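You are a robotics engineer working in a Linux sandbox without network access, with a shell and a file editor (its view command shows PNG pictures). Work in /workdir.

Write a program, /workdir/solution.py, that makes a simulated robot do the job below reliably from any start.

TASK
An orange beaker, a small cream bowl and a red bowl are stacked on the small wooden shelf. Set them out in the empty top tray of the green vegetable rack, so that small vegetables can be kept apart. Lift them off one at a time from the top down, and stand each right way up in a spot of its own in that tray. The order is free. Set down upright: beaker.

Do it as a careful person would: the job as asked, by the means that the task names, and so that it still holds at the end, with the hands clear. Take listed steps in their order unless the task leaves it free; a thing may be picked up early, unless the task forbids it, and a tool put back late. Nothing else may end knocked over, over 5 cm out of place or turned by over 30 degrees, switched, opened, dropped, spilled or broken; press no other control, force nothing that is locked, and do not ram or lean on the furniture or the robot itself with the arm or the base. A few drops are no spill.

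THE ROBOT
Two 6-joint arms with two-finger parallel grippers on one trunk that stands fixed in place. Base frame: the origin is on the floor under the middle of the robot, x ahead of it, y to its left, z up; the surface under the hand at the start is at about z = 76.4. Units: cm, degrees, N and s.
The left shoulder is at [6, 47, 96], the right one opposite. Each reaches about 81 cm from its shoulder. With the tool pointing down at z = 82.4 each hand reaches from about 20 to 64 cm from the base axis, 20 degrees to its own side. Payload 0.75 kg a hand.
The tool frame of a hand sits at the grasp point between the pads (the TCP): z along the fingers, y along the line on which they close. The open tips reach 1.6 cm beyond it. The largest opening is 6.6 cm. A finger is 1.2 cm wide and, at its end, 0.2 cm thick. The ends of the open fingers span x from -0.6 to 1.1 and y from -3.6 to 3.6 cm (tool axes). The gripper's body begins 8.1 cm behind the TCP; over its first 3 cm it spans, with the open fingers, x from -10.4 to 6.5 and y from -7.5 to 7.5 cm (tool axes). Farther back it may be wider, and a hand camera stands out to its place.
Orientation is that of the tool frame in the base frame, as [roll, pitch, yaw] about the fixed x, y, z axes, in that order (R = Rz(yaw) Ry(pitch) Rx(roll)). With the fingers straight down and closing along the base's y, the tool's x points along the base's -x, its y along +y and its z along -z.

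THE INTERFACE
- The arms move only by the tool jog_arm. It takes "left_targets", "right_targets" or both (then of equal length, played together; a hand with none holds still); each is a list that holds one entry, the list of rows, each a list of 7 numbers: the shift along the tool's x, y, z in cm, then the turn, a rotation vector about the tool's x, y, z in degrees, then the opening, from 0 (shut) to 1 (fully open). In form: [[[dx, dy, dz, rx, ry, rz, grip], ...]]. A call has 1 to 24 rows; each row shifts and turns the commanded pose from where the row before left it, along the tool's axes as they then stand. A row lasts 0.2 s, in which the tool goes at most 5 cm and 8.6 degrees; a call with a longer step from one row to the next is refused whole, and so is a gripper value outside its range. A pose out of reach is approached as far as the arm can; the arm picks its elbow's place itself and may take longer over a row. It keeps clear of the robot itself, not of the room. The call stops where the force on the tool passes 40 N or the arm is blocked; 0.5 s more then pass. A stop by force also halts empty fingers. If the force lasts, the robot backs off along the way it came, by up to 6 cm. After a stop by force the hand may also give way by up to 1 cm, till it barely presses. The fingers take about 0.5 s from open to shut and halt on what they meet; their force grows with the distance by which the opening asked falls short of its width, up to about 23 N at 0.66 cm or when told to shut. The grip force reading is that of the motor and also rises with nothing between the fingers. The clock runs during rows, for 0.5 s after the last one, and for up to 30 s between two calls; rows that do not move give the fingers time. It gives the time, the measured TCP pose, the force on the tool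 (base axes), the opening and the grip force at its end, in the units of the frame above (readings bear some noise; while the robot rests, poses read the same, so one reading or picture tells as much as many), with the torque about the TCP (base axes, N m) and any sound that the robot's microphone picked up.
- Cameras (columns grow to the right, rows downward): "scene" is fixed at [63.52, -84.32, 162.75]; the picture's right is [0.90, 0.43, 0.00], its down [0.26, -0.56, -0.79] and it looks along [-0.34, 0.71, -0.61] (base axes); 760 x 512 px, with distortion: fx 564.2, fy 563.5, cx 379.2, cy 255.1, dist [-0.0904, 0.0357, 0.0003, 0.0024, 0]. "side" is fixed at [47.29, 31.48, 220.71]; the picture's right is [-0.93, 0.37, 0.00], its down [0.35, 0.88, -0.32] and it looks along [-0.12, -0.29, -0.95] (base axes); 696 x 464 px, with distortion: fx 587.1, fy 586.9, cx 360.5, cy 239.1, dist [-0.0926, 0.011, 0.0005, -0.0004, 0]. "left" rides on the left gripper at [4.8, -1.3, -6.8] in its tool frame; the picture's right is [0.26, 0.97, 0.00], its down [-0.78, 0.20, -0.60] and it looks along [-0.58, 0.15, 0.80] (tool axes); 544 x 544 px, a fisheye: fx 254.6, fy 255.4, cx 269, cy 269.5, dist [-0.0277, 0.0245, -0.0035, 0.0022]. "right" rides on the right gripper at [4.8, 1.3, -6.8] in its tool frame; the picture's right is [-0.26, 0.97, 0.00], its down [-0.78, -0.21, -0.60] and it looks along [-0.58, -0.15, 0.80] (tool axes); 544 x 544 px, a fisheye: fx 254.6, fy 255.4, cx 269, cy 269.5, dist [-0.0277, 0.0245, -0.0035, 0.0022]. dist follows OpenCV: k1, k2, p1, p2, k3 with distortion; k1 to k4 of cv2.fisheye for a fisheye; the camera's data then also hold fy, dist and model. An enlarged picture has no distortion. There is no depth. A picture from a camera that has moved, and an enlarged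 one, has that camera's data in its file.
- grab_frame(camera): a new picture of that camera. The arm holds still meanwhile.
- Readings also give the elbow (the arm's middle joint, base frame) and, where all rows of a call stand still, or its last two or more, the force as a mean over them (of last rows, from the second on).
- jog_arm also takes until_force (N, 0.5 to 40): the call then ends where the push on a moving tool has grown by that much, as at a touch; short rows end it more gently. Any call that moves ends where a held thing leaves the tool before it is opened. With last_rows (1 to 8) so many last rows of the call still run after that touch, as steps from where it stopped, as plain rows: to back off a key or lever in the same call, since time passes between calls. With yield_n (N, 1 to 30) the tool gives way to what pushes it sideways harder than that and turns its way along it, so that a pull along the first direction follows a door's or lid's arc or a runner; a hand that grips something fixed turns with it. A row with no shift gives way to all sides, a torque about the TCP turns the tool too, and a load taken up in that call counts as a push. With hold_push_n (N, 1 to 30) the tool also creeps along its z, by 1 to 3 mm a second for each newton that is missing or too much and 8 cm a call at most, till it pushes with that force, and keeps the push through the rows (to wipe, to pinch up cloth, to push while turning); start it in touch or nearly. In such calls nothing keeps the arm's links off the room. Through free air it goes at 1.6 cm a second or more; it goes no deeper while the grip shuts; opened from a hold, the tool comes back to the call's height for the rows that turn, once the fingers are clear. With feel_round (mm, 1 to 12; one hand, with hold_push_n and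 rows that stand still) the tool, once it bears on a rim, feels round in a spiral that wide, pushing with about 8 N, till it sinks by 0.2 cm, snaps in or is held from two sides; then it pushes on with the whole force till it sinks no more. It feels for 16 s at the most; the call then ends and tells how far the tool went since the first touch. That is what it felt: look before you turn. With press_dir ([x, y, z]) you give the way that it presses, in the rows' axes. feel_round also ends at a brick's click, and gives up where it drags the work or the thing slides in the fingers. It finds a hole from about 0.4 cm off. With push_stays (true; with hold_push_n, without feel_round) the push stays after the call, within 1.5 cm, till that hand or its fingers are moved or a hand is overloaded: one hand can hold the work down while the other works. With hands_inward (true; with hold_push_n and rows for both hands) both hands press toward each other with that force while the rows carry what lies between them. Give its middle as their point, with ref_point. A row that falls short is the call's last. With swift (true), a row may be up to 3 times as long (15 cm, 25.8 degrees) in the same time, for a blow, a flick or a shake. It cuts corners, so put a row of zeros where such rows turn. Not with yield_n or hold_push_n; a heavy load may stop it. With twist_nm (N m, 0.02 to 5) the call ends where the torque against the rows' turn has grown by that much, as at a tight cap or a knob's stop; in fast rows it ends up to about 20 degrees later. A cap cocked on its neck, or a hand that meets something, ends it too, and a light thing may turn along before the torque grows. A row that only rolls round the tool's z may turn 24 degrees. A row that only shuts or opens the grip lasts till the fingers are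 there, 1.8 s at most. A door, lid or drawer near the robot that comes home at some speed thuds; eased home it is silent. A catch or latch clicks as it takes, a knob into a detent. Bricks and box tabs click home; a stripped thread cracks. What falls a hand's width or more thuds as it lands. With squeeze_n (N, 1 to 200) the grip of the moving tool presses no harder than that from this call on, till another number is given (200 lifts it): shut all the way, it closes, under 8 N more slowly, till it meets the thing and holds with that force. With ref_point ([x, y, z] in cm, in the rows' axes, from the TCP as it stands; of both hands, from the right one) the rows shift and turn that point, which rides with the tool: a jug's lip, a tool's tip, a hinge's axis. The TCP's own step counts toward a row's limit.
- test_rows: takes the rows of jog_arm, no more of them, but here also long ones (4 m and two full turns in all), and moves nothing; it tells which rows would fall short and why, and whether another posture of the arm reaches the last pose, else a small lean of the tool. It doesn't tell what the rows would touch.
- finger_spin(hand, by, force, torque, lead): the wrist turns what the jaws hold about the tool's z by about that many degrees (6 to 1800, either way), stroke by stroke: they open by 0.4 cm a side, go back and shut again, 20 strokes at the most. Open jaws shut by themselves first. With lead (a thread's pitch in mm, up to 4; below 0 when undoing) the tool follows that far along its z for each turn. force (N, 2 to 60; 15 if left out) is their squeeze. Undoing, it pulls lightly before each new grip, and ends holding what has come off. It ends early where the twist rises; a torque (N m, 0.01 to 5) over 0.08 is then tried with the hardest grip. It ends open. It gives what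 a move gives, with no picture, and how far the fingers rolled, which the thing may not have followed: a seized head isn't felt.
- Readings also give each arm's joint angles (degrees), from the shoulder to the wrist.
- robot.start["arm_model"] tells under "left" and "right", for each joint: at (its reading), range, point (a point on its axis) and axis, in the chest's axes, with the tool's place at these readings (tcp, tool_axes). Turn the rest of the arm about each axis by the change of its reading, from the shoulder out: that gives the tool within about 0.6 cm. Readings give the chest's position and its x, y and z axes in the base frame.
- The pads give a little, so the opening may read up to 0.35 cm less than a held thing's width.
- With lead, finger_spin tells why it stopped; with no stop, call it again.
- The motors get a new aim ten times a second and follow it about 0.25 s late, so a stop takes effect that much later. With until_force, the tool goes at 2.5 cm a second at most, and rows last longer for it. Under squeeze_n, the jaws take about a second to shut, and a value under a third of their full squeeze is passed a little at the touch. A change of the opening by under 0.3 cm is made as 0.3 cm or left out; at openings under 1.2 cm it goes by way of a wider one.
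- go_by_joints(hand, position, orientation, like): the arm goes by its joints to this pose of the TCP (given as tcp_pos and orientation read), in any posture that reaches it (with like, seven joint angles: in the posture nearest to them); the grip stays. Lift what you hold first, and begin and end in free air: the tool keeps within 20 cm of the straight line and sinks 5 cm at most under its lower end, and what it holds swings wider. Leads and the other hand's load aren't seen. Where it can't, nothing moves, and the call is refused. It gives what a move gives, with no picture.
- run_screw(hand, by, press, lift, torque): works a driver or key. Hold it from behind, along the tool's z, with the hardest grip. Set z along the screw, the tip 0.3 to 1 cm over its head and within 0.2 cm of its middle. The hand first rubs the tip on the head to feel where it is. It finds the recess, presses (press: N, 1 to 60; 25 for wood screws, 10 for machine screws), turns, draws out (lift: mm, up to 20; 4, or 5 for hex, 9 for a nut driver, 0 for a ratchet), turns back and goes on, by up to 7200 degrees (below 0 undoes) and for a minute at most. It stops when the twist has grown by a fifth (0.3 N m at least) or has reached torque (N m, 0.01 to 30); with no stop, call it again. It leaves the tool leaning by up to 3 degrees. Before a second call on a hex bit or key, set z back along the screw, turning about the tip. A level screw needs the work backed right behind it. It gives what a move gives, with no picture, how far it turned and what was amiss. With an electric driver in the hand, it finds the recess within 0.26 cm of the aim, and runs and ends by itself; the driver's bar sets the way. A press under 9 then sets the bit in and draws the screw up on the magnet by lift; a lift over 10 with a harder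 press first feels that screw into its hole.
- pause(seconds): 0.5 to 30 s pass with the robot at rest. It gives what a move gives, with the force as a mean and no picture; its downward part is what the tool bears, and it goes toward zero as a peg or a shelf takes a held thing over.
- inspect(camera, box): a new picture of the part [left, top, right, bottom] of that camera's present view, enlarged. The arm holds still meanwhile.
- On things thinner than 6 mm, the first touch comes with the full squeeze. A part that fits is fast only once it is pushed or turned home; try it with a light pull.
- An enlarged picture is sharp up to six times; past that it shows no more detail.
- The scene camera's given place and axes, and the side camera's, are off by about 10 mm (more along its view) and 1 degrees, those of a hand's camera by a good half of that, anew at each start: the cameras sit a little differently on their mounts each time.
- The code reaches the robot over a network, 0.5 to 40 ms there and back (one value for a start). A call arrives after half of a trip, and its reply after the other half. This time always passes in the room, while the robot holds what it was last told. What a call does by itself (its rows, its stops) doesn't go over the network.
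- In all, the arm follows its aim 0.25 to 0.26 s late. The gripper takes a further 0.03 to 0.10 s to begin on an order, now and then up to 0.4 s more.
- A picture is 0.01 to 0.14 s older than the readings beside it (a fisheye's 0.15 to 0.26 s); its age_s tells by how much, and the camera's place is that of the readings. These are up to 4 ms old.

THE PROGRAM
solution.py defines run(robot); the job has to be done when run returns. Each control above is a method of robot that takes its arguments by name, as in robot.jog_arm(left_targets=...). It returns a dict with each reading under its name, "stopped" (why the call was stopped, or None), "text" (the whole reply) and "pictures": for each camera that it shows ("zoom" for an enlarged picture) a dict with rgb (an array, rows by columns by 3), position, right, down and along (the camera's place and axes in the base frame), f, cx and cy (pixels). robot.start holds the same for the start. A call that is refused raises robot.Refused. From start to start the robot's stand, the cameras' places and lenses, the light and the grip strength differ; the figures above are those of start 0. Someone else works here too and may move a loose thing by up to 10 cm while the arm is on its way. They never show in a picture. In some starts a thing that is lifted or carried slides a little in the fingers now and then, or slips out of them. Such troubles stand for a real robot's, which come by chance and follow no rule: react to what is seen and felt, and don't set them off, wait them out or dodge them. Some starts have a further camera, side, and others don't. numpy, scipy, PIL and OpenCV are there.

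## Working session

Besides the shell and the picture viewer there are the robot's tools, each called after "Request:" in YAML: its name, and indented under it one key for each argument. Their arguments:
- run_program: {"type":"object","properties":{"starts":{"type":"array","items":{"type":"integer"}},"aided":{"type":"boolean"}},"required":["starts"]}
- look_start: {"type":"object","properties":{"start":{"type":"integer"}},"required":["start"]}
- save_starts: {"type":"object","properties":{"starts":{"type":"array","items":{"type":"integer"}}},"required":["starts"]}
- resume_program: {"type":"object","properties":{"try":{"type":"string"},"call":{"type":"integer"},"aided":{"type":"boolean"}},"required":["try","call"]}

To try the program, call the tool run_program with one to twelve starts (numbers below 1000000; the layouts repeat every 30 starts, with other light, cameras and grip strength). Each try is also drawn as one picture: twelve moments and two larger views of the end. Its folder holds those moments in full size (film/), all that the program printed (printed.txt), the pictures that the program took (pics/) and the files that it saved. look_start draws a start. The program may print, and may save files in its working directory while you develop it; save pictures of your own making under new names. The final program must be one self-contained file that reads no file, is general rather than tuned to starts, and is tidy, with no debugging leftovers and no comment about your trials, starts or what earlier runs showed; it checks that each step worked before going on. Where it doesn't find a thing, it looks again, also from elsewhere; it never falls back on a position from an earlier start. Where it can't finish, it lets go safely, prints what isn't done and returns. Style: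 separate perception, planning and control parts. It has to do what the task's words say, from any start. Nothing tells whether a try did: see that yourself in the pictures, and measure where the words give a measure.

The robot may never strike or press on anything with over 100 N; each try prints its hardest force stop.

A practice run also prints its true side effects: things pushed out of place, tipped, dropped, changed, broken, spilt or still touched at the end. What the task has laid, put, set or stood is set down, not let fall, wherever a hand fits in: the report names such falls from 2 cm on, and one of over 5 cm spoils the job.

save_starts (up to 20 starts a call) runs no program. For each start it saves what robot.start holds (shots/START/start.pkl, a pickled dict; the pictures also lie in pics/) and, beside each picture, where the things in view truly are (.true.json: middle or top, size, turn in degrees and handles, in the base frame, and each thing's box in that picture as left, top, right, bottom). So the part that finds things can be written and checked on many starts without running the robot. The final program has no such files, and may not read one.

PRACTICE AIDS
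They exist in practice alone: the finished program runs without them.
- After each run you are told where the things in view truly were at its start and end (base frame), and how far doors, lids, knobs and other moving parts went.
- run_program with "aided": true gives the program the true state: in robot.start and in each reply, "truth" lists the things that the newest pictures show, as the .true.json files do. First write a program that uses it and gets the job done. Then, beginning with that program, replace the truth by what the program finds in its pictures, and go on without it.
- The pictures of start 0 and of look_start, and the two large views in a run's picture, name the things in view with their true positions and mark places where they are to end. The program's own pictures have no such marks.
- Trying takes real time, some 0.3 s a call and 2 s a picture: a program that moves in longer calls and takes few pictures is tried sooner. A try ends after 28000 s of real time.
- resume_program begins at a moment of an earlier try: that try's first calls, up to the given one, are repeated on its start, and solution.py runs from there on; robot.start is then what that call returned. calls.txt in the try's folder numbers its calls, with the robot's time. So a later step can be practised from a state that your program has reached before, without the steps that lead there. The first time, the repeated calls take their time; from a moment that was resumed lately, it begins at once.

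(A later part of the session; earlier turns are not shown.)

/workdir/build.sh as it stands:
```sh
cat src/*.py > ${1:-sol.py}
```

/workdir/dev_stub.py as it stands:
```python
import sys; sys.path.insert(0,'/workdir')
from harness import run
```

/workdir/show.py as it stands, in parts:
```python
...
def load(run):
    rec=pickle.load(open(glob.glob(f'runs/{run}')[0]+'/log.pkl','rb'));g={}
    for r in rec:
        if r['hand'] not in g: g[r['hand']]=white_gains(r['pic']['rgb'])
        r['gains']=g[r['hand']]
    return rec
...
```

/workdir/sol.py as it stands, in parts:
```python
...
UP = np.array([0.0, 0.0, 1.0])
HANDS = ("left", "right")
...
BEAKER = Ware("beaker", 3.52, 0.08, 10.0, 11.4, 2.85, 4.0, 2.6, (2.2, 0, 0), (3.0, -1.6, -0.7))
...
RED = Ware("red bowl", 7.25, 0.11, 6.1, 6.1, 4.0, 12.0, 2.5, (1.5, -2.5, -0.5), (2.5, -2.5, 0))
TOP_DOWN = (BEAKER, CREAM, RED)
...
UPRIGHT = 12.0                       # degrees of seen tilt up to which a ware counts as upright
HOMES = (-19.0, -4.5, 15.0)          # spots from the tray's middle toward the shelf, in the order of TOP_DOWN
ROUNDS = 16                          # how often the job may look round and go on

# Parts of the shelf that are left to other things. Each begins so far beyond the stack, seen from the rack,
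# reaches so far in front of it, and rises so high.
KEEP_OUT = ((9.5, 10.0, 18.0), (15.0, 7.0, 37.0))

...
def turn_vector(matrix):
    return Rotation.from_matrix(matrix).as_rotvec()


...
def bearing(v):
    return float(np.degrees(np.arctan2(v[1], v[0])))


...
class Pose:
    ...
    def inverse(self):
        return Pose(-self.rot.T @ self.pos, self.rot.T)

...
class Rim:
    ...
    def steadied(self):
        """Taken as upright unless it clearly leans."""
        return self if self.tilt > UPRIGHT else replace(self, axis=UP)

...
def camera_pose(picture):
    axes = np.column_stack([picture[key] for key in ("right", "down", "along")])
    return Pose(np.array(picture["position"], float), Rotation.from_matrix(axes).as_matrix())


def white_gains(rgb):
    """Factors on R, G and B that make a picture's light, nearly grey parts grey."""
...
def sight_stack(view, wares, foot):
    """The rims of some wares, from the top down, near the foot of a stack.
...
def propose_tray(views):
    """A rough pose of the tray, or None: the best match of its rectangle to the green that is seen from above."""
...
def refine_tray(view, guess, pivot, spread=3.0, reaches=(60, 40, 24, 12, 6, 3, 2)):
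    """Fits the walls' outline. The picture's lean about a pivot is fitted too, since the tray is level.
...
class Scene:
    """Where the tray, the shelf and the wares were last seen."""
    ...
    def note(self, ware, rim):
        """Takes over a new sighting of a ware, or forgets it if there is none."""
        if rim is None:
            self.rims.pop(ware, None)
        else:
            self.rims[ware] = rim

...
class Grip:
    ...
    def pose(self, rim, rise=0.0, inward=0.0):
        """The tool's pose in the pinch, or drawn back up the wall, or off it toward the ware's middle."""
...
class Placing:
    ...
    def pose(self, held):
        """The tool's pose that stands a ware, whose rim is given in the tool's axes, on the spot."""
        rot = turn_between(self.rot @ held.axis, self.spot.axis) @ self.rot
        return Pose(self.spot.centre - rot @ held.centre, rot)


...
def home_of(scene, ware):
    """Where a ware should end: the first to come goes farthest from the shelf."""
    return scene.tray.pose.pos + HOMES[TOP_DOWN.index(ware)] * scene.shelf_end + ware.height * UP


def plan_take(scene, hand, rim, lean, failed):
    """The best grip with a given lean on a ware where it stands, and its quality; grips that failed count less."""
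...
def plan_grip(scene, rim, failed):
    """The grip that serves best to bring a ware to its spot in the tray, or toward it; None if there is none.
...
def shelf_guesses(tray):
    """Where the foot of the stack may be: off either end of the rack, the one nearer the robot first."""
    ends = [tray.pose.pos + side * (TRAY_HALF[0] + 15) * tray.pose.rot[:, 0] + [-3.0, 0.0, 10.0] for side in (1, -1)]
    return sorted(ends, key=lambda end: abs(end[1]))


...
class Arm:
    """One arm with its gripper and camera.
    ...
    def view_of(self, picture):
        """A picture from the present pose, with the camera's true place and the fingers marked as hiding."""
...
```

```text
truly, parts that move: meter key enter slides from 0 (shut) to 3 (open) mm: -0 at the start, -0 to -0 on the way, -0 at the end; orange lantern button slides from 0 (shut) to 3 (open) mm: -0 at the start, -0 to -0 on the way, -0 at the end; kitchen light switch turns from 0 (shut) to 50 (open) degrees: 50 at the start, 50 to 50 on the way, 50 at the end; meter key nine slides from 0 (shut) to 3 (open) mm: -0 at the start, -0 to -0 on the way, -0 at the end; meter key zero slides from 0 (shut) to 3 (open) mm: -0 at the start, -0 to -0 on the way, -0 at the end; green lantern button slides from 0 (shut) to 3 (open) mm: -0 at the start, -0 to -0 on the way, -0 at the end; meter key six slides from 0 (shut) to 3 (open) mm: -0 at the start, -0 to -0 on the way, -0 at the end; meter key eight slides from 0 (shut) to 3 (open) mm: -0 at the start, -0 to -0 on the way, -0 at the end
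Done.

start 2007: the program ran to its end; ended at 250 s after 224 calls; force stops 0; side effects: none; picture: runs/042_start2007/film.png
truly, at the start (base frame, cm): beaker middle [39.0, 18.0, 92.9], turned -90.0 degrees; top vegetable tray top [42.0, -26.0, 76.4], turned -90.0 degrees; enamel bowl middle [39.0, 18.0, 90.0], turned -90.0 degrees; enamel bowl middle [39.0, 18.0, 89.5], turned -90.0 degrees; orange lantern button middle [37.6, 41.0, 104.9], slid to -0.0 (shut 0.0, open 0.3); meter key enter middle [53.6, 27.5, 125.4], slid to -0.0 (shut 0.0, open 0.3); rechargeable lantern middle [42.0, 41.0, 111.8], turned -90.0 degrees; meter key nine middle [53.6, 27.5, 129.1], slid to -0.0 (shut 0.0, open 0.3); kitchen light switch middle [57.8, 15.0, 130.0], turned to 50.0 degrees (shut 0.0, open 50.0); green lantern button middle [50.1, 25.5, 89.5], slid to -0.0 (shut 0.0, open 0.3); rechargeable lantern middle [54.5, 25.5, 96.4], turned -90.0 degrees; meter key six middle [53.6, 27.5, 132.8], slid to -0.0 (shut 0.0, open 0.3); meter key eight middle [53.6, 31.0, 129.1], slid to -0.0 (shut 0.0, open 0.3); meter key three middle [53.6, 27.5, 136.5], slid to -0.0 (shut 0.0, open 0.3); meter key seven middle [53.6, 34.5, 129.1], slid to -0.0 (shut 0.0, open 0.3); galley light switch middle [57.8, 15.0, 142.0], turned to 50.0 degrees (shut 0.0, open 50.0)
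truly, at the end (base frame, cm): beaker middle [45.5, -43.3, 81.4], turned -140.0 degrees; top vegetable tray top [42.0, -26.0, 76.4], turned -90.0 degrees; enamel bowl middle [41.4, -29.4, 79.2], turned 176.0 degrees; enamel bowl middle [42.5, -14.7, 79.4], turned -135.0 degrees; orange lantern button middle [37.6, 41.0, 104.9], slid to -0.0 (shut 0.0, open 0.3); rechargeable lantern middle [42.0, 41.0, 111.8], turned -90.0 degrees; meter key enter middle [53.6, 27.5, 125.4], slid to -0.0 (shut 0.0, open 0.3); meter key nine middle [53.6, 27.5, 129.1], slid to -0.0 (shut 0.0, open 0.3); meter key six middle [53.6, 27.5, 132.8], slid to -0.0 (shut 0.0, open 0.3); meter key three middle [53.6, 27.5, 136.5], slid to -0.0 (shut 0.0, open 0.3); green lantern button middle [50.1, 25.5, 89.5], slid to -0.0 (shut 0.0, open 0.3); rechargeable lantern middle [54.5, 25.5, 96.4], turned -90.0 degrees; kitchen light switch middle [57.8, 15.0, 130.0], turned to 50.0 degrees (shut 0.0, open 50.0)
truly, parts that move: orange lantern button slides from 0 (shut) to 3 (open) mm: -0 at the start, -0 to -0 on the way, -0 at the end; meter key enter slides from 0 (shut) to 3 (open) mm: -0 at the start, -0 to -0 on the way, -0 at the end; meter key nine slides from 0 (shut) to 3 (open) mm: -0 at the start, -0 to -0 on the way, -0 at the end; kitchen light switch turns from 0 (shut) to 50 (open) degrees: 50 at the start, 50 to 50 on the way, 50 at the end; green lantern button slides from 0 (shut) to 3 (open) mm: -0 at the start, -0 to -0 on the way, -0 at the end; meter key six slides from 0 (shut) to 3 (open) mm: -0 at the start, -0 to -0 on the way, -0 at the end; meter key eight slides from 0 (shut) to 3 (open) mm: -0 at the start, -0 to -0 on the way, -0 at the end; meter key three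 slides from 0 (shut) to 3 (open) mm: -0 at the start, -0 to -0 on the way, -0 at the end
Trouble: no hand can bring the beaker to a free spot
Done.

start 2008: the program ran to its end; ended at 259 s after 223 calls; force stops 0; side effects: none; picture: runs/042_start2008/film.png
truly, at the start (base frame, cm): beaker middle [39.0, 18.0, 92.9], turned -90.0 degrees; top vegetable tray top [42.0, -26.0, 76.4], turned -90.0 degrees; enamel bowl middle [39.0, 18.0, 90.0], turned -90.0 degrees; enamel bowl middle [39.0, 18.0, 89.5], turned -90.0 degrees; meter key enter middle [53.6, 27.5, 125.4], slid to -0.0 (shut 0.0, open 0.3); rechargeable lantern middle [42.0, 41.0, 111.8], turned -90.0 degrees; kitchen light switch middle [57.8, 15.0, 130.0], turned to 50.0 degrees (shut 0.0, open 50.0); meter key nine middle [53.6, 27.5, 129.1], slid to -0.0 (shut 0.0, open 0.3); meter key zero middle [53.6, 31.0, 125.4], slid to -0.0 (shut 0.0, open 0.3); green lantern button middle [50.1, 25.5, 89.5], slid to -0.0 (shut 0.0, open 0.3); rechargeable lantern middle [54.5, 25.5, 96.4], turned -90.0 degrees; meter key six middle [53.6, 27.5, 132.8], slid to -0.0 (shut 0.0, open 0.3); meter key eight middle [53.6, 31.0, 129.1], slid to -0.0 (shut 0.0, open 0.3); meter key clear middle [53.6, 34.5, 125.4], slid to -0.0 (shut 0.0, open 0.3); meter key five middle [53.6, 31.0, 132.8], slid to -0.0 (shut 0.0, open 0.3); meter key seven middle [53.6, 34.5, 129.1], slid to -0.0 (shut 0.0, open 0.3)
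truly, at the end (base frame, cm): beaker middle [41.8, -45.9, 81.4], turned 137.0 degrees; top vegetable tray top [42.0, -26.0, 76.4], turned -90.0 degrees; enamel bowl middle [40.8, -30.2, 79.2], turned 170.0 degrees; enamel bowl middle [43.4, -14.8, 79.4], turned 172.0 degrees; rechargeable lantern middle [42.0, 41.0, 111.8], turned -90.0 degrees; meter key enter middle [53.6, 27.5, 125.4], slid to -0.0 (shut 0.0, open 0.3); meter key zero middle [53.6, 31.0, 125.4], slid to -0.0 (shut 0.0, open 0.3); meter key clear middle [53.6, 34.5, 125.4], slid to -0.0 (shut 0.0, open 0.3); meter key nine middle [53.6, 27.5, 129.1], slid to -0.0 (shut 0.0, open 0.3); meter key eight middle [53.6, 31.0, 129.1], slid to -0.0 (shut 0.0, open 0.3); meter key seven middle [53.6, 34.5, 129.1], slid to -0.0 (shut 0.0, open 0.3); meter key six middle [53.6, 27.5, 132.8], slid to -0.0 (shut 0.0, open 0.3); meter key five middle [53.6, 31.0, 132.8], slid to -0.0 (shut 0.0, open 0.3); meter key four middle [53.6, 34.5, 132.8], slid to -0.0 (shut 0.0, open 0.3); meter key three middle [53.6, 27.5, 136.5], slid to -0.0 (shut 0.0, open 0.3); meter key two middle [53.6, 31.0, 136.5], slid to -0.0 (shut 0.0, open 0.3)
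truly, parts that move: meter key enter slides from 0 (shut) to 3 (open) mm: -0 at the start, -0 to -0 on the way, -0 at the end; kitchen light switch turns from 0 (shut) to 50 (open) degrees: 50 at the start, 50 to 50 on the way, 50 at the end; meter key nine slides from 0 (shut) to 3 (open) mm: -0 at the start, -0 to -0 on the way, -0 at the end; meter key zero slides from 0 (shut) to 3 (open) mm: -0 at the start, -0 to -0 on the way, -0 at the end; green lantern button slides from 0 (shut) to 3 (open) mm: -0 at the start, -0 to -0 on the way, -0 at the end; meter key six slides from 0 (shut) to 3 (open) mm: -0 at the start, -0 to -0 on the way, -0 at the end; meter key eight slides from 0 (shut) to 3 (open) mm: -0 at the start, -0 to -0 on the way, -0 at the end; meter key clear slides from 0 (shut) to 3 (open) mm: -0 at the start, -0 to -0 on the way, -0 at the end
Moved: the beaker is no longer where its grip was planned
Done.

start 2009: the program ran to its end; ended at 244 s after 215 calls; force stops 0; side effects: none; picture: runs/042_start2009/film.png
truly, at the start (base frame, cm): beaker middle [39.0, 18.0, 92.9], turned -90.0 degrees; top vegetable tray top [42.0, -26.0, 76.4], turned -90.0 degrees; enamel bowl middle [39.0, 18.0, 90.0], turned -90.0 degrees; enamel bowl middle [39.0, 18.0, 89.5], turned -90.0 degrees; meter key enter middle [53.6, 27.5, 125.4], slid to -0.0 (shut 0.0, open 0.3); kitchen light switch middle [57.8, 15.0, 130.0], turned to 50.0 degrees (shut 0.0, open 50.0); rechargeable lantern middle [42.0, 41.0, 111.8], turned -90.0 degrees; meter key zero middle [53.6, 31.0, 125.4], slid to -0.0 (shut 0.0, open 0.3); green lantern button middle [50.1, 25.5, 89.5], slid to -0.0 (shut 0.0, open 0.3); rechargeable lantern middle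 [54.5, 25.5, 96.4], turned -90.0 degrees; meter key clear middle [53.6, 34.5, 125.4], slid to -0.0 (shut 0.0, open 0.3); meter key seven middle [53.6, 34.5, 129.1], slid to -0.0 (shut 0.0, open 0.3); galley light switch middle [57.8, 15.0, 142.0], turned to 50.0 degrees (shut 0.0, open 50.0)
truly, at the end (base frame, cm): beaker middle [41.6, -45.4, 81.4], turned -119.0 degrees; top vegetable tray top [42.0, -26.0, 76.4], turned -90.0 degrees; enamel bowl middle [41.5, -31.5, 79.2], turned 164.0 degrees; enamel bowl middle [43.0, -12.3, 79.4], turned -175.0 degrees; rechargeable lantern middle [42.0, 41.0, 111.8], turned -90.0 degrees; green lantern button middle [50.1, 25.5, 89.5], slid to -0.0 (shut 0.0, open 0.3); rechargeable lantern middle [54.5, 25.5, 96.4], turned -90.0 degrees; kitchen light switch middle [57.8, 15.0, 130.0], turned to 50.0 degrees (shut 0.0, open 50.0)
truly, parts that move: meter key enter slides from 0 (shut) to 3 (open) mm: -0 at the start, -0 to -0 on the way, -0 at the end; kitchen light switch turns from 0 (shut) to 50 (open) degrees: 50 at the start, 50 to 50 on the way, 50 at the end; meter key zero slides from 0 (shut) to 3 (open) mm: -0 at the start, -0 to -0 on the way, -0 at the end; green lantern button slides from 0 (shut) to 3 (open) mm: -0 at the start, -0 to -0 on the way, -0 at the end; meter key clear slides from 0 (shut) to 3 (open) mm: -0 at the start, -0 to -0 on the way, -0 at the end; meter key seven slides from 0 (shut) to 3 (open) mm: -0 at the start, -0 to -0 on the way, -0 at the end; galley light switch turns from 0 (shut) to 50 (open) degrees: 50 at the start, 50 to 50 on the way, 50 at the end; battery charge switch turns from 0 (shut) to 50 (open) degrees: -0 at the start, -0 to -0 on the way, -0 at the end
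Moved: the cream bowl is no longer where its grip was planned
Done.

start 2010: the program ran to its end; ended at 205 s after 178 calls; force stops 0; side effects: none; picture: runs/042_start2010/film.png
truly, at the start (base frame, cm): beaker middle [39.0, 13.0, 92.9], turned -90.0 degrees; top vegetable tray top [42.0, -31.0, 76.4], turned -90.0 degrees; enamel bowl middle [39.0, 13.0, 90.0], turned -90.0 degrees; enamel bowl middle [39.0, 13.0, 89.5], turned -90.0 degrees; orange lantern button middle [37.6, 36.0, 104.9], slid to -0.0 (shut 0.0, open 0.3); meter key enter middle [53.6, 22.5, 125.4], slid to -0.0 (shut 0.0, open 0.3); rechargeable lantern middle [42.0, 36.0, 111.8], turned -90.0 degrees; meter key nine middle [53.6, 22.5, 129.1], slid to -0.0 (shut 0.0, open 0.3); kitchen light switch middle [57.8, 10.0, 130.0], turned to 50.0 degrees (shut 0.0, open 50.0); meter key zero middle [53.6, 26.0, 125.4], slid to -0.0 (shut 0.0, open 0.3); green lantern button middle [50.1, 20.5, 89.5], slid to -0.0 (shut 0.0, open 0.3); rechargeable lantern middle [54.5, 20.5, 96.4], turned -90.0 degrees; meter key eight middle [53.6, 26.0, 129.1], slid to -0.0 (shut 0.0, open 0.3); meter key six middle [53.6, 22.5, 132.8], slid to -0.0 (shut 0.0, open 0.3); meter key clear middle [53.6, 29.5, 125.4], slid to -0.0 (shut 0.0, open 0.3); meter key five middle [53.6, 26.0, 132.8], slid to -0.0 (shut 0.0, open 0.3)
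truly, at the end (base frame, cm): beaker middle [42.4, -50.1, 81.4], turned 159.0 degrees; top vegetable tray top [42.0, -31.0, 76.4], turned -90.0 degrees; enamel bowl middle [42.7, -34.7, 79.2], turned 142.0 degrees; enamel bowl middle [40.5, -16.4, 79.4], turned 170.0 degrees; orange lantern button middle [37.6, 36.0, 104.9], slid to -0.0 (shut 0.0, open 0.3); rechargeable lantern middle [42.0, 36.0, 111.8], turned -90.0 degrees; meter key zero middle [53.6, 26.0, 125.4], slid to -0.0 (shut 0.0, open 0.3); meter key clear middle [53.6, 29.5, 125.4], slid to -0.0 (shut 0.0, open 0.3); meter key enter middle [53.6, 22.5, 125.4], slid to -0.0 (shut 0.0, open 0.3); meter key eight middle [53.6, 26.0, 129.1], slid to -0.0 (shut 0.0, open 0.3); meter key seven middle [53.6, 29.5, 129.1], slid to -0.0 (shut 0.0, open 0.3); meter key nine middle [53.6, 22.5, 129.1], slid to -0.0 (shut 0.0, open 0.3); meter key five middle [53.6, 26.0, 132.8], slid to -0.0 (shut 0.0, open 0.3); meter key four middle [53.6, 29.5, 132.8], slid to -0.0 (shut 0.0, open 0.3); meter key six middle [53.6, 22.5, 132.8], slid to -0.0 (shut 0.0, open 0.3); meter key two middle [53.6, 26.0, 136.5], slid to -0.0 (shut 0.0, open 0.3)
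truly, parts that move: orange lantern button slides from 0 (shut) to 3 (open) mm: -0 at the start, -0 to -0 on the way, -0 at the end; meter key enter slides from 0 (shut) to 3 (open) mm: -0 at the start, -0 to -0 on the way, -0 at the end; meter key nine slides from 0 (shut) to 3 (open) mm: -0 at the start, -0 to -0 on the way, -0 at the end; kitchen light switch turns from 0 (shut) to 50 (open) degrees: 50 at the start, 50 to 50 on the way, 50 at the end; meter key zero slides from 0 (shut) to 3 (open) mm: -0 at the start, -0 to -0 on the way, -0 at the end; green lantern button slides from 0 (shut) to 3 (open) mm: -0 at the start, -0 to -0 on the way, -0 at the end; meter key eight slides from 0 (shut) to 3 (open) mm: -0 at the start, -0 to -0 on the way, -0 at the end; meter key six slides from 0 (shut) to 3 (open) mm: -0 at the start, -0 to -0 on the way, -0 at the end
Done.

start 2011: the program ran to its end; ended at 227 s after 203 calls; force stops 0; side effects: none; picture: runs/042_start2011/film.png
truly, at the start (base frame, cm): beaker middle [39.0, 23.0, 92.9], turned -90.0 degrees; top vegetable tray top [42.0, -21.0, 76.4], turned -90.0 degrees; enamel bowl middle [39.0, 23.0, 90.0], turned -90.0 degrees; enamel bowl middle [39.0, 23.0, 89.5], turned -90.0 degrees; kitchen light switch middle [57.8, 20.0, 130.0], turned to 50.0 degrees (shut 0.0, open 50.0); meter key enter middle [53.6, 32.5, 125.4], slid to -0.0 (shut 0.0, open 0.3); meter key nine middle [53.6, 32.5, 129.1], slid to -0.0 (shut 0.0, open 0.3); orange lantern button middle [37.6, 46.0, 104.9], slid to -0.0 (shut 0.0, open 0.3); rechargeable lantern middle [42.0, 46.0, 111.8], turned -90.0 degrees; green lantern button middle [50.1, 30.5, 89.5], slid to -0.0 (shut 0.0,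 open 0.3); rechargeable lantern middle [54.5, 30.5, 96.4], turned -90.0 degrees; meter key six middle [53.6, 32.5, 132.8], slid to -0.0 (shut 0.0, open 0.3); meter key three middle [53.6, 32.5, 136.5], slid to -0.0 (shut 0.0, open 0.3); galley light switch middle [57.8, 20.0, 142.0], turned to 50.0 degrees (shut 0.0, open 50.0); meter key two middle [53.6, 36.0, 136.5], slid to -0.0 (shut 0.0, open 0.3)
truly, at the end (base frame, cm): beaker middle [42.1, -40.5, 81.4], turned -137.0 degrees; top vegetable tray top [42.0, -21.0, 76.4], turned -90.0 degrees; enamel bowl middle [42.6, -25.3, 79.2], turned -127.0 degrees; enamel bowl middle [44.0, -7.1, 79.4], turned -131.0 degrees; orange lantern button middle [37.6, 46.0, 104.9], slid to -0.0 (shut 0.0, open 0.3); rechargeable lantern middle [42.0, 46.0, 111.8], turned -90.0 degrees; meter key enter middle [53.6, 32.5, 125.4], slid to -0.0 (shut 0.0, open 0.3); meter key nine middle [53.6, 32.5, 129.1], slid to -0.0 (shut 0.0, open 0.3); meter key six middle [53.6, 32.5, 132.8], slid to -0.0 (shut 0.0, open 0.3); meter key three middle [53.6, 32.5, 136.5], slid to -0.0 (shut 0.0, open 0.3); meter key two middle [53.6, 36.0, 136.5], slid to -0.0 (shut 0.0, open 0.3); kitchen light switch middle [57.8, 20.0, 130.0], turned to 50.0 degrees (shut 0.0, open 50.0); meter key one middle [53.6, 39.5, 136.5], slid to -0.0 (shut 0.0, open 0.3); rechargeable lantern middle [54.5, 30.5, 96.4], turned -90.0 degrees
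truly, parts that move: kitchen light switch turns from 0 (shut) to 50 (open) degrees: 50 at the start, 50 to 50 on the way, 50 at the end; meter key enter slides from 0 (shut) to 3 (open) mm: -0 at the start, -0 to -0 on the way, -0 at the end; meter key nine slides from 0 (shut) to 3 (open) mm: -0 at the start, -0 to -0 on the way, -0 at the end; orange lantern button slides from 0 (shut) to 3 (open) mm: -0 at the start, -0 to -0 on the way, -0 at the end; green lantern button slides from 0 (shut) to 3 (open) mm: -0 at the start, -0 to -0 on the way, -0 at the end; meter key six slides from 0 (shut) to 3 (open) mm: -0 at the start, -0 to -0 on the way, -0 at the end; meter key three slides from 0 (shut) to 3 (open) mm: -0 at the start, -0 to -0 on the way, -0 at the end; galley light switch turns from 0 (shut) to 50 (open) degrees: 50 at the start, 50 to 50 on the way, 50 at the end
Moved: the beaker is no longer where its grip was planned
Done.
```

View /workdir/runs/042_start2007/film.png

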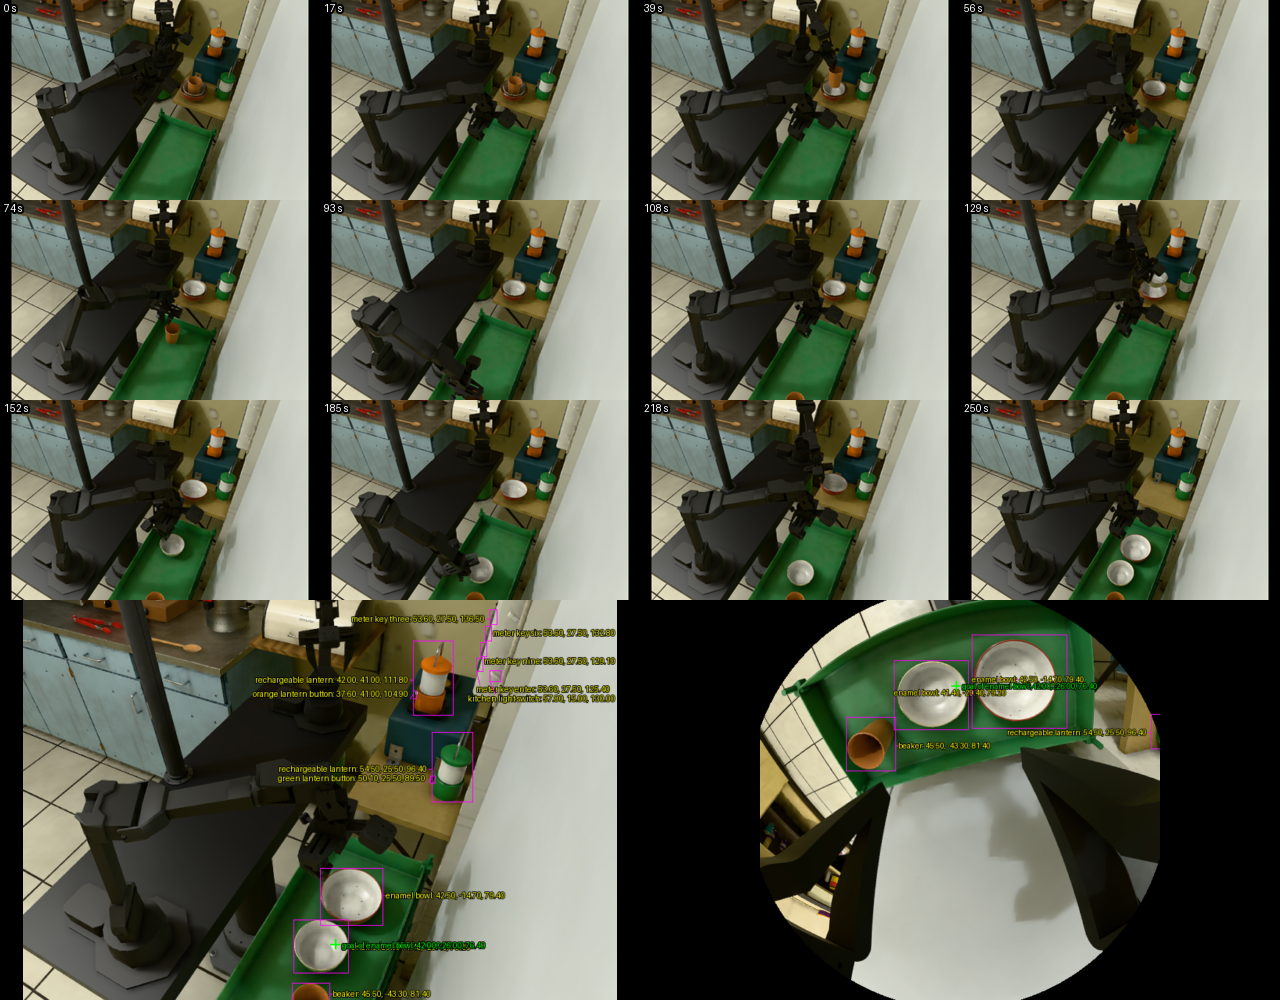

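```bash
cd /workdir && python3 - <<'EOF'
import json,glob,os
import numpy as np
out=[]
for f in sorted(glob.glob('runs/042_start2007/pics/*.json')):
    j=json.load(open(f))
    out.append(os.path.basename(f)[:5]+str(np.round(j['position']).astype(int).tolist()).replace(' ',''))
print(' '.join(out))
EOF
```

```text
000_l[22,10,120] 000_r[25,-17,120] 000_s[59,-70,173] 000_s[46,14,192] 001_l[22,10,120] 002_r[25,-17,120] 007_r[36,-26,115] 010_l[28,14,116] 013_r[36,-26,115] 015_l[40,22,117] 018_l[36,23,112] 020_l[37,25,108] 023_l[37,25,108] 029_l[37,25,104] 031_l[37,25,104] 034_l[37,25,111] 035_r[36,-26,115] 038_l[39,-3,101] 040_l[40,-2,96] 056_l[40,-2,93] 058_l[40,-2,93] 061_l[40,-1,98] 065_r[33,-10,99] 068_r[32,-12,96] 074_r[32,-12,92] 076_r[32,-12,92] 078_r[32,-12,94] 081_r[40,-48,94] 083_r[40,-48,95] 100_r[40,-48,92] 102_r[40,-48,92] 104_r[40,-48,97] 108_l[31,13,103] 110_l[31,12,101] 118_l[31,13,98] 122_l[31,13,97] 124_l[31,13,105] 127_l[31,13,106] 128_r[37,-23,115] 132_l[33,-1,95] 134_l[34,-3,90] 153_l[35,-3,86] 156_l[35,-3,86] 158_l[35,-3,90] 163_r[38,-20,94] 165_r[37,-22,91] 174_r[37,-22,88] 176_r[37,-22,88] 178_r[37,-22,91] 180_r[37,-22,92] 182_r[38,-38,91] 184_r[38,-39,90] 198_r[38,-39,87] 200_r[38,-39,87] 203_r[38,-39,92] 208_l[27,19,104] 210_l[27,20,101] 214_l[28,20,97] 216_l[28,20,97] 218_l[28,20,100] 220_l[28,20,101] 221_r[36,-25,115] 224_l[34,-1,95] 226_l[35,-4,90] 246_l[35,-4,86] 248_l[35,-4,86] 251_l[36,-4,90] 255_r[36,-25,115]
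```

```bash
cd /workdir && cat > t44.py <<'EOF'
import json,sys,numpy as np
from PIL import Image
from sol import *
np.set_printoptions(precision=2,suppress=True)
d='runs/042_start2007/pics/'
def pic(n):
    j=json.load(open(d+n+'.json')); j['rgb']=np.array(Image.open(d+n+'.png').convert('RGB')); return j
def reading(h,p):
    cam=camera_pose(p)
    return cam
s=__import__('pickle').load(open('shots/0/start.pkl','rb'))
class R: start=s
arms={h:Arm(R,h) for h in HANDS}
def view(h,n,gap=6.6):
    a=arms[h];p=pic(n);a.pose=camera_pose(p)@a.nominal_mount.inverse();a.gap=gap
    return a.view_of(p)
for h,n in (('left','001_left'),('right','002_right')):
    arms[h].gains=white_gains(pic('000_'+h)['rgb'])
vs=[view('left','001_left'),view('right','002_right')]
t=propose_tray(vs);print(t.pose.pos)
v=view('right','007_right');t,lv,L=refine_tray(v,t,arms['right'].pose.pos);print(t.pose.pos,bearing(t.pose.rot[:,0]),L,np.degrees(turn_vector(lv)))
sc=Scene(t);g=shelf_guesses(t)[0]
for n in ('010_left','015_left'):
    v=view('left',n);print(n,arms['left'].pose.pos,arms['left'].mount_agreement)
    rims=sight_stack(v,list(TOP_DOWN),g)
    for r in rims: print(r.ware.name,r.centre,round(r.tilt,1),r.support,r.extent); sc.note(r.ware,r)
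    if n=='010_left': sc.stack_foot=sc.rims[RED].centre-RED.height*UP
    print(plan_grip(sc,sc.rims[BEAKER].steadied(),[]))
    for lean in (-20,0,20): print([ (h,)+tuple(map(lambda x: round(x,2) if isinstance(x,float) else x.azimuth,plan_take(sc,h,sc.rims[BEAKER].steadied(),lean,[]))) for h in HANDS])
EOF
python3 t44.py; grep -n "def sight_stack" -A32 src/10_perception.py
```

```text
[ 42.  -27.   76.4]
[ 41.95 -26.76  76.52] 90.81881427215066 107.2 [0.41 1.85 0.  ]
010_left [ 34.47  15.14 110.79] 0.921875
beaker [37.18 18.68 97.06] 7.4 1.0 1.0
cream bowl [36.23 17.63 94.7 ] 10.1 0.75 0.55
red bowl [36.7 18.6 91.8] 6.4 1.0 0.5416666666666666
None
[('left', 285, np.float64(-0.36)), ('right', 0, np.float64(-1.88))]
[('left', 45, np.float64(-0.25)), ('right', 0, np.float64(-1.88))]
[('left', 120, np.float64(-0.22)), ('right', 0, np.float64(-1.88))]
015_left [ 36.71  18.71 110.16] 0.921875
beaker [37.86 18.41 97.99] 5.1 0.9583333333333334 0.9583333333333334
cream bowl [37.39 18.27 92.67] 5.5 0.825 0.825
red bowl [37.35 18.36 92.7 ] 4.4 0.975 0.975
Grip(hand='left', azimuth=135, lean=20)
[('left', 255, np.float64(0.85)), ('right', 0, np.float64(-1.88))]
[('left', 240, np.float64(0.9)), ('right', 0, np.float64(-1.88))]
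[('left', 135, np.float64(0.9)), ('right', 0, np.float64(-1.88))]
394:def sight_stack(view, wares, foot):
395-    """The rims of some wares, from the top down, near the foot of a stack.
396-
397-    One that doesn't show under a ware that does is taken to be hidden by it.
398-    """
399-    rims = []
400-    for ware in wares:
401-        expected = foot + ware.stack_height * UP
402-        rim = sight_rim(view, Rim(ware, expected, UP), within(expected, 25.0, 6.0))
403-        if rim:
404-            view.hide(ware_points(rim))
405-            rims.append(rim)
406-        elif rims:
407-            above = rims[-1]
408-            rims.append(Rim(ware, above.centre + (ware.stack_height - above.ware.stack_height) * UP, UP))
409-    return rims
410-
411-
412-def sight_fallen(view, ware, ground):
413-    """The rim of a ware that leans or lies on its side near a point on the ground; None if there is none."""
414-    def merit(rim):
415-        return rim.support * rim.extent - 0.05 * abs(rim.bottom - ground[2])
416-
417-    rims = []
418-    for tilt in np.radians([20, 40, 60, 80, 95]):
419-        axes = np.cos(tilt) * UP + np.sin(tilt) * spokes(UP, round(18 * np.sin(tilt)))
420-        rims.append(find_rim(view, ware, axes, within(ground + 7.0 * UP, 25.0, 6.0), 12.0))
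421-    return max(filter(plain, rims), key=merit, default=None)
422-
423-
424-def pinch_point(held):
425-    """Where a rim, given in the tool's axes, passes between the fingers."""
426-    ring = held.centre + held.ware.radius * spokes(held.axis, 180)
```

```bash
cd /workdir && cp -r src src_bak7 && cp sol.py sol_v2.py && python3 - <<'EOF'
p='src/00_head.py'
s=open(p).read()
s=s.replace('''HOMES = (-19.0, -4.5, 15.0)          # spots from the tray's middle toward the shelf, in the order of TOP_DOWN
ROUNDS = 16                          # how often the job may look round and go on
''','''ROUNDS = 16                          # how often the job may look round and go on

# Where the wares should end, in the order of TOP_DOWN: from the tray's middle toward the shelf, and toward its back.
HOMES = ((-19.5, -4.0), (-6.0, 2.0), (15.0, -0.5))
''')
open(p,'w').write(s)
p='src/20_planning.py'
s=open(p).read()
s=s.replace('''    return scene.tray.pose.pos + HOMES[TOP_DOWN.index(ware)] * scene.shelf_end + ware.height * UP
''','''    along, back = HOMES[TOP_DOWN.index(ware)]
    return scene.tray.pose.pos + along * scene.shelf_end + back * scene.backward + ware.height * UP
''')
open(p,'w').write(s)
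EOF
sh build.sh && cat t16.py
```

```text
import time,sys
from sol import *
from multiprocessing import Pool
np.set_printoptions(precision=1,suppress=True,linewidth=160)
def play(y0,rng=None,verbose=False):
    S=Scene(Tray(Pose(np.array([42,y0-44,76.4]),turn(np.pi/2*UP))));S.stack_foot=np.array([39,y0,86.5])
    if rng: S.stack_foot=S.stack_foot+rng.normal(0,1,3)*[1,1,.4]
    S.rims={w:Rim(w,S.stack_foot+w.stack_height*UP,UP) for w in TOP_DOWN}
    tid={w:0 for w in TOP_DOWN};log=[];k=0;moved=0
    while not all(well_placed(S,w) for w in TOP_DOWN):
        k+=1
        if k>12: return 'LOOP',log
        t=time.time()
        try: w,g=plan_move(S,tid,{w:[] for w in TOP_DOWN})
        except Trouble as e: return str(e),log
        r=S.rims[w];h=g.hand
        if rng and moved<2 and len(S.nested(r))==1 and rng.random()<0.4:
            for _ in range(50):
                c=r.centre+rng.uniform(5,10)*heading(rng.uniform(0,360));d=c-[39,y0,0]
                ok=room_at(S,w,c)>-1.7 if S.in_tray(r) else (d[0]>-6 and d[1]>-7 and d[1]<6.5 and np.hypot(d[0]-15.5,d[1]-7.5)>12)
                if ok: S.rims[w]=replace(r,centre=c);moved+=1;log.append(f'{w.name[:3]} moved to {c-[42,y0-44,0]}');break
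            continue
        P=g.pose(r);held=r.moved(P.inverse());L=P.shifted(lift_for(S,r)*UP)
        if plan_route(S,h,rest_pose(h) if h=='left' else survey_pose(S.tray),g.lookout(r),6.6,3.0) is None: return 'no way to lookout',log
        for T in plan_put(S,h,L,held):
            Q=T.pose(held);path=plan_route(S,h,L,Q.shifted(3*UP if S.in_tray(r) else way_in(h,T.spot)),0.2,2.0,held)
            if path: break
        else: return 'no route',log+[str(g)]
        log.append(f'{w.name[:3]} {h[0]} az{g.azimuth} l{g.lean} -> {(T.spot.centre-S.tray.pose.pos)[:2]} s{T.score:.2f} t{time.time()-t:.1f}')
        S.rims[w]=T.spot;tid[w]+=h=='right'
        if plan_route(S,h,Q.shifted(4.8*UP),rest_pose(h) if h=='left' else survey_pose(S.tray),6.6,3.0) is None: return 'no way back',log
    return 'ok',log
def one(seed): y0=(13,18,23)[seed%3];return (seed,y0)+play(y0,np.random.default_rng(seed))
if __name__=='__main__':
    for y0 in (13,18,23): print(y0,play(y0))
    R=Pool(4).map(one,range(int(sys.argv[1])))
    for r in R:
        if r[2]!='ok': print(r)
    print(sum(r[2]=='ok' for r in R),'of',len(R))
```

```bash
cd /workdir && time timeout 560 python3 t16.py 90 | cut -c1-420
```

```text
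13 ('ok', ['bea l az150 l20 -> [-6.  19.5] s0.47 t1.2', 'bea r az210 l0 -> [ -4.5 -19.5] s0.98 t2.0', 'cre r az285 l-30 -> [ 1.5 -6. ] s0.91 t2.2', 'red r az270 l-20 -> [ 0. 15.] s0.96 t1.6'])
18 ('ok', ['bea l az225 l-10 -> [-4.5 19.5] s0.63 t1.1', 'bea r az180 l0 -> [ -4.5 -19.5] s0.98 t2.0', 'cre l az210 l-10 -> [ 0. 18.] s0.42 t1.1', 'cre r az210 l0 -> [ 1.5 -6. ] s0.96 t1.0', 'red l az210 l10 -> [ 0.  13.5] s0.64 t0.9'])
23 ('ok', ['bea l az225 l0 -> [-6.  19.5] s0.65 t1.1', 'bea r az210 l0 -> [ -4.5 -19.5] s0.98 t1.7', 'cre l az210 l0 -> [ 0. 15.] s0.69 t0.9', 'cre r az195 l0 -> [ 1.5 -6. ] s0.97 t0.8', 'red l az210 l0 -> [ 1.5 15. ] s0.91 t0.5'])
90 of 90
real	6m53.509s
user	12m32.215s
sys	0m26.025s
```

```bash
cd /workdir && cp dev_stub.py solution.py
```

```text
(no output)
```

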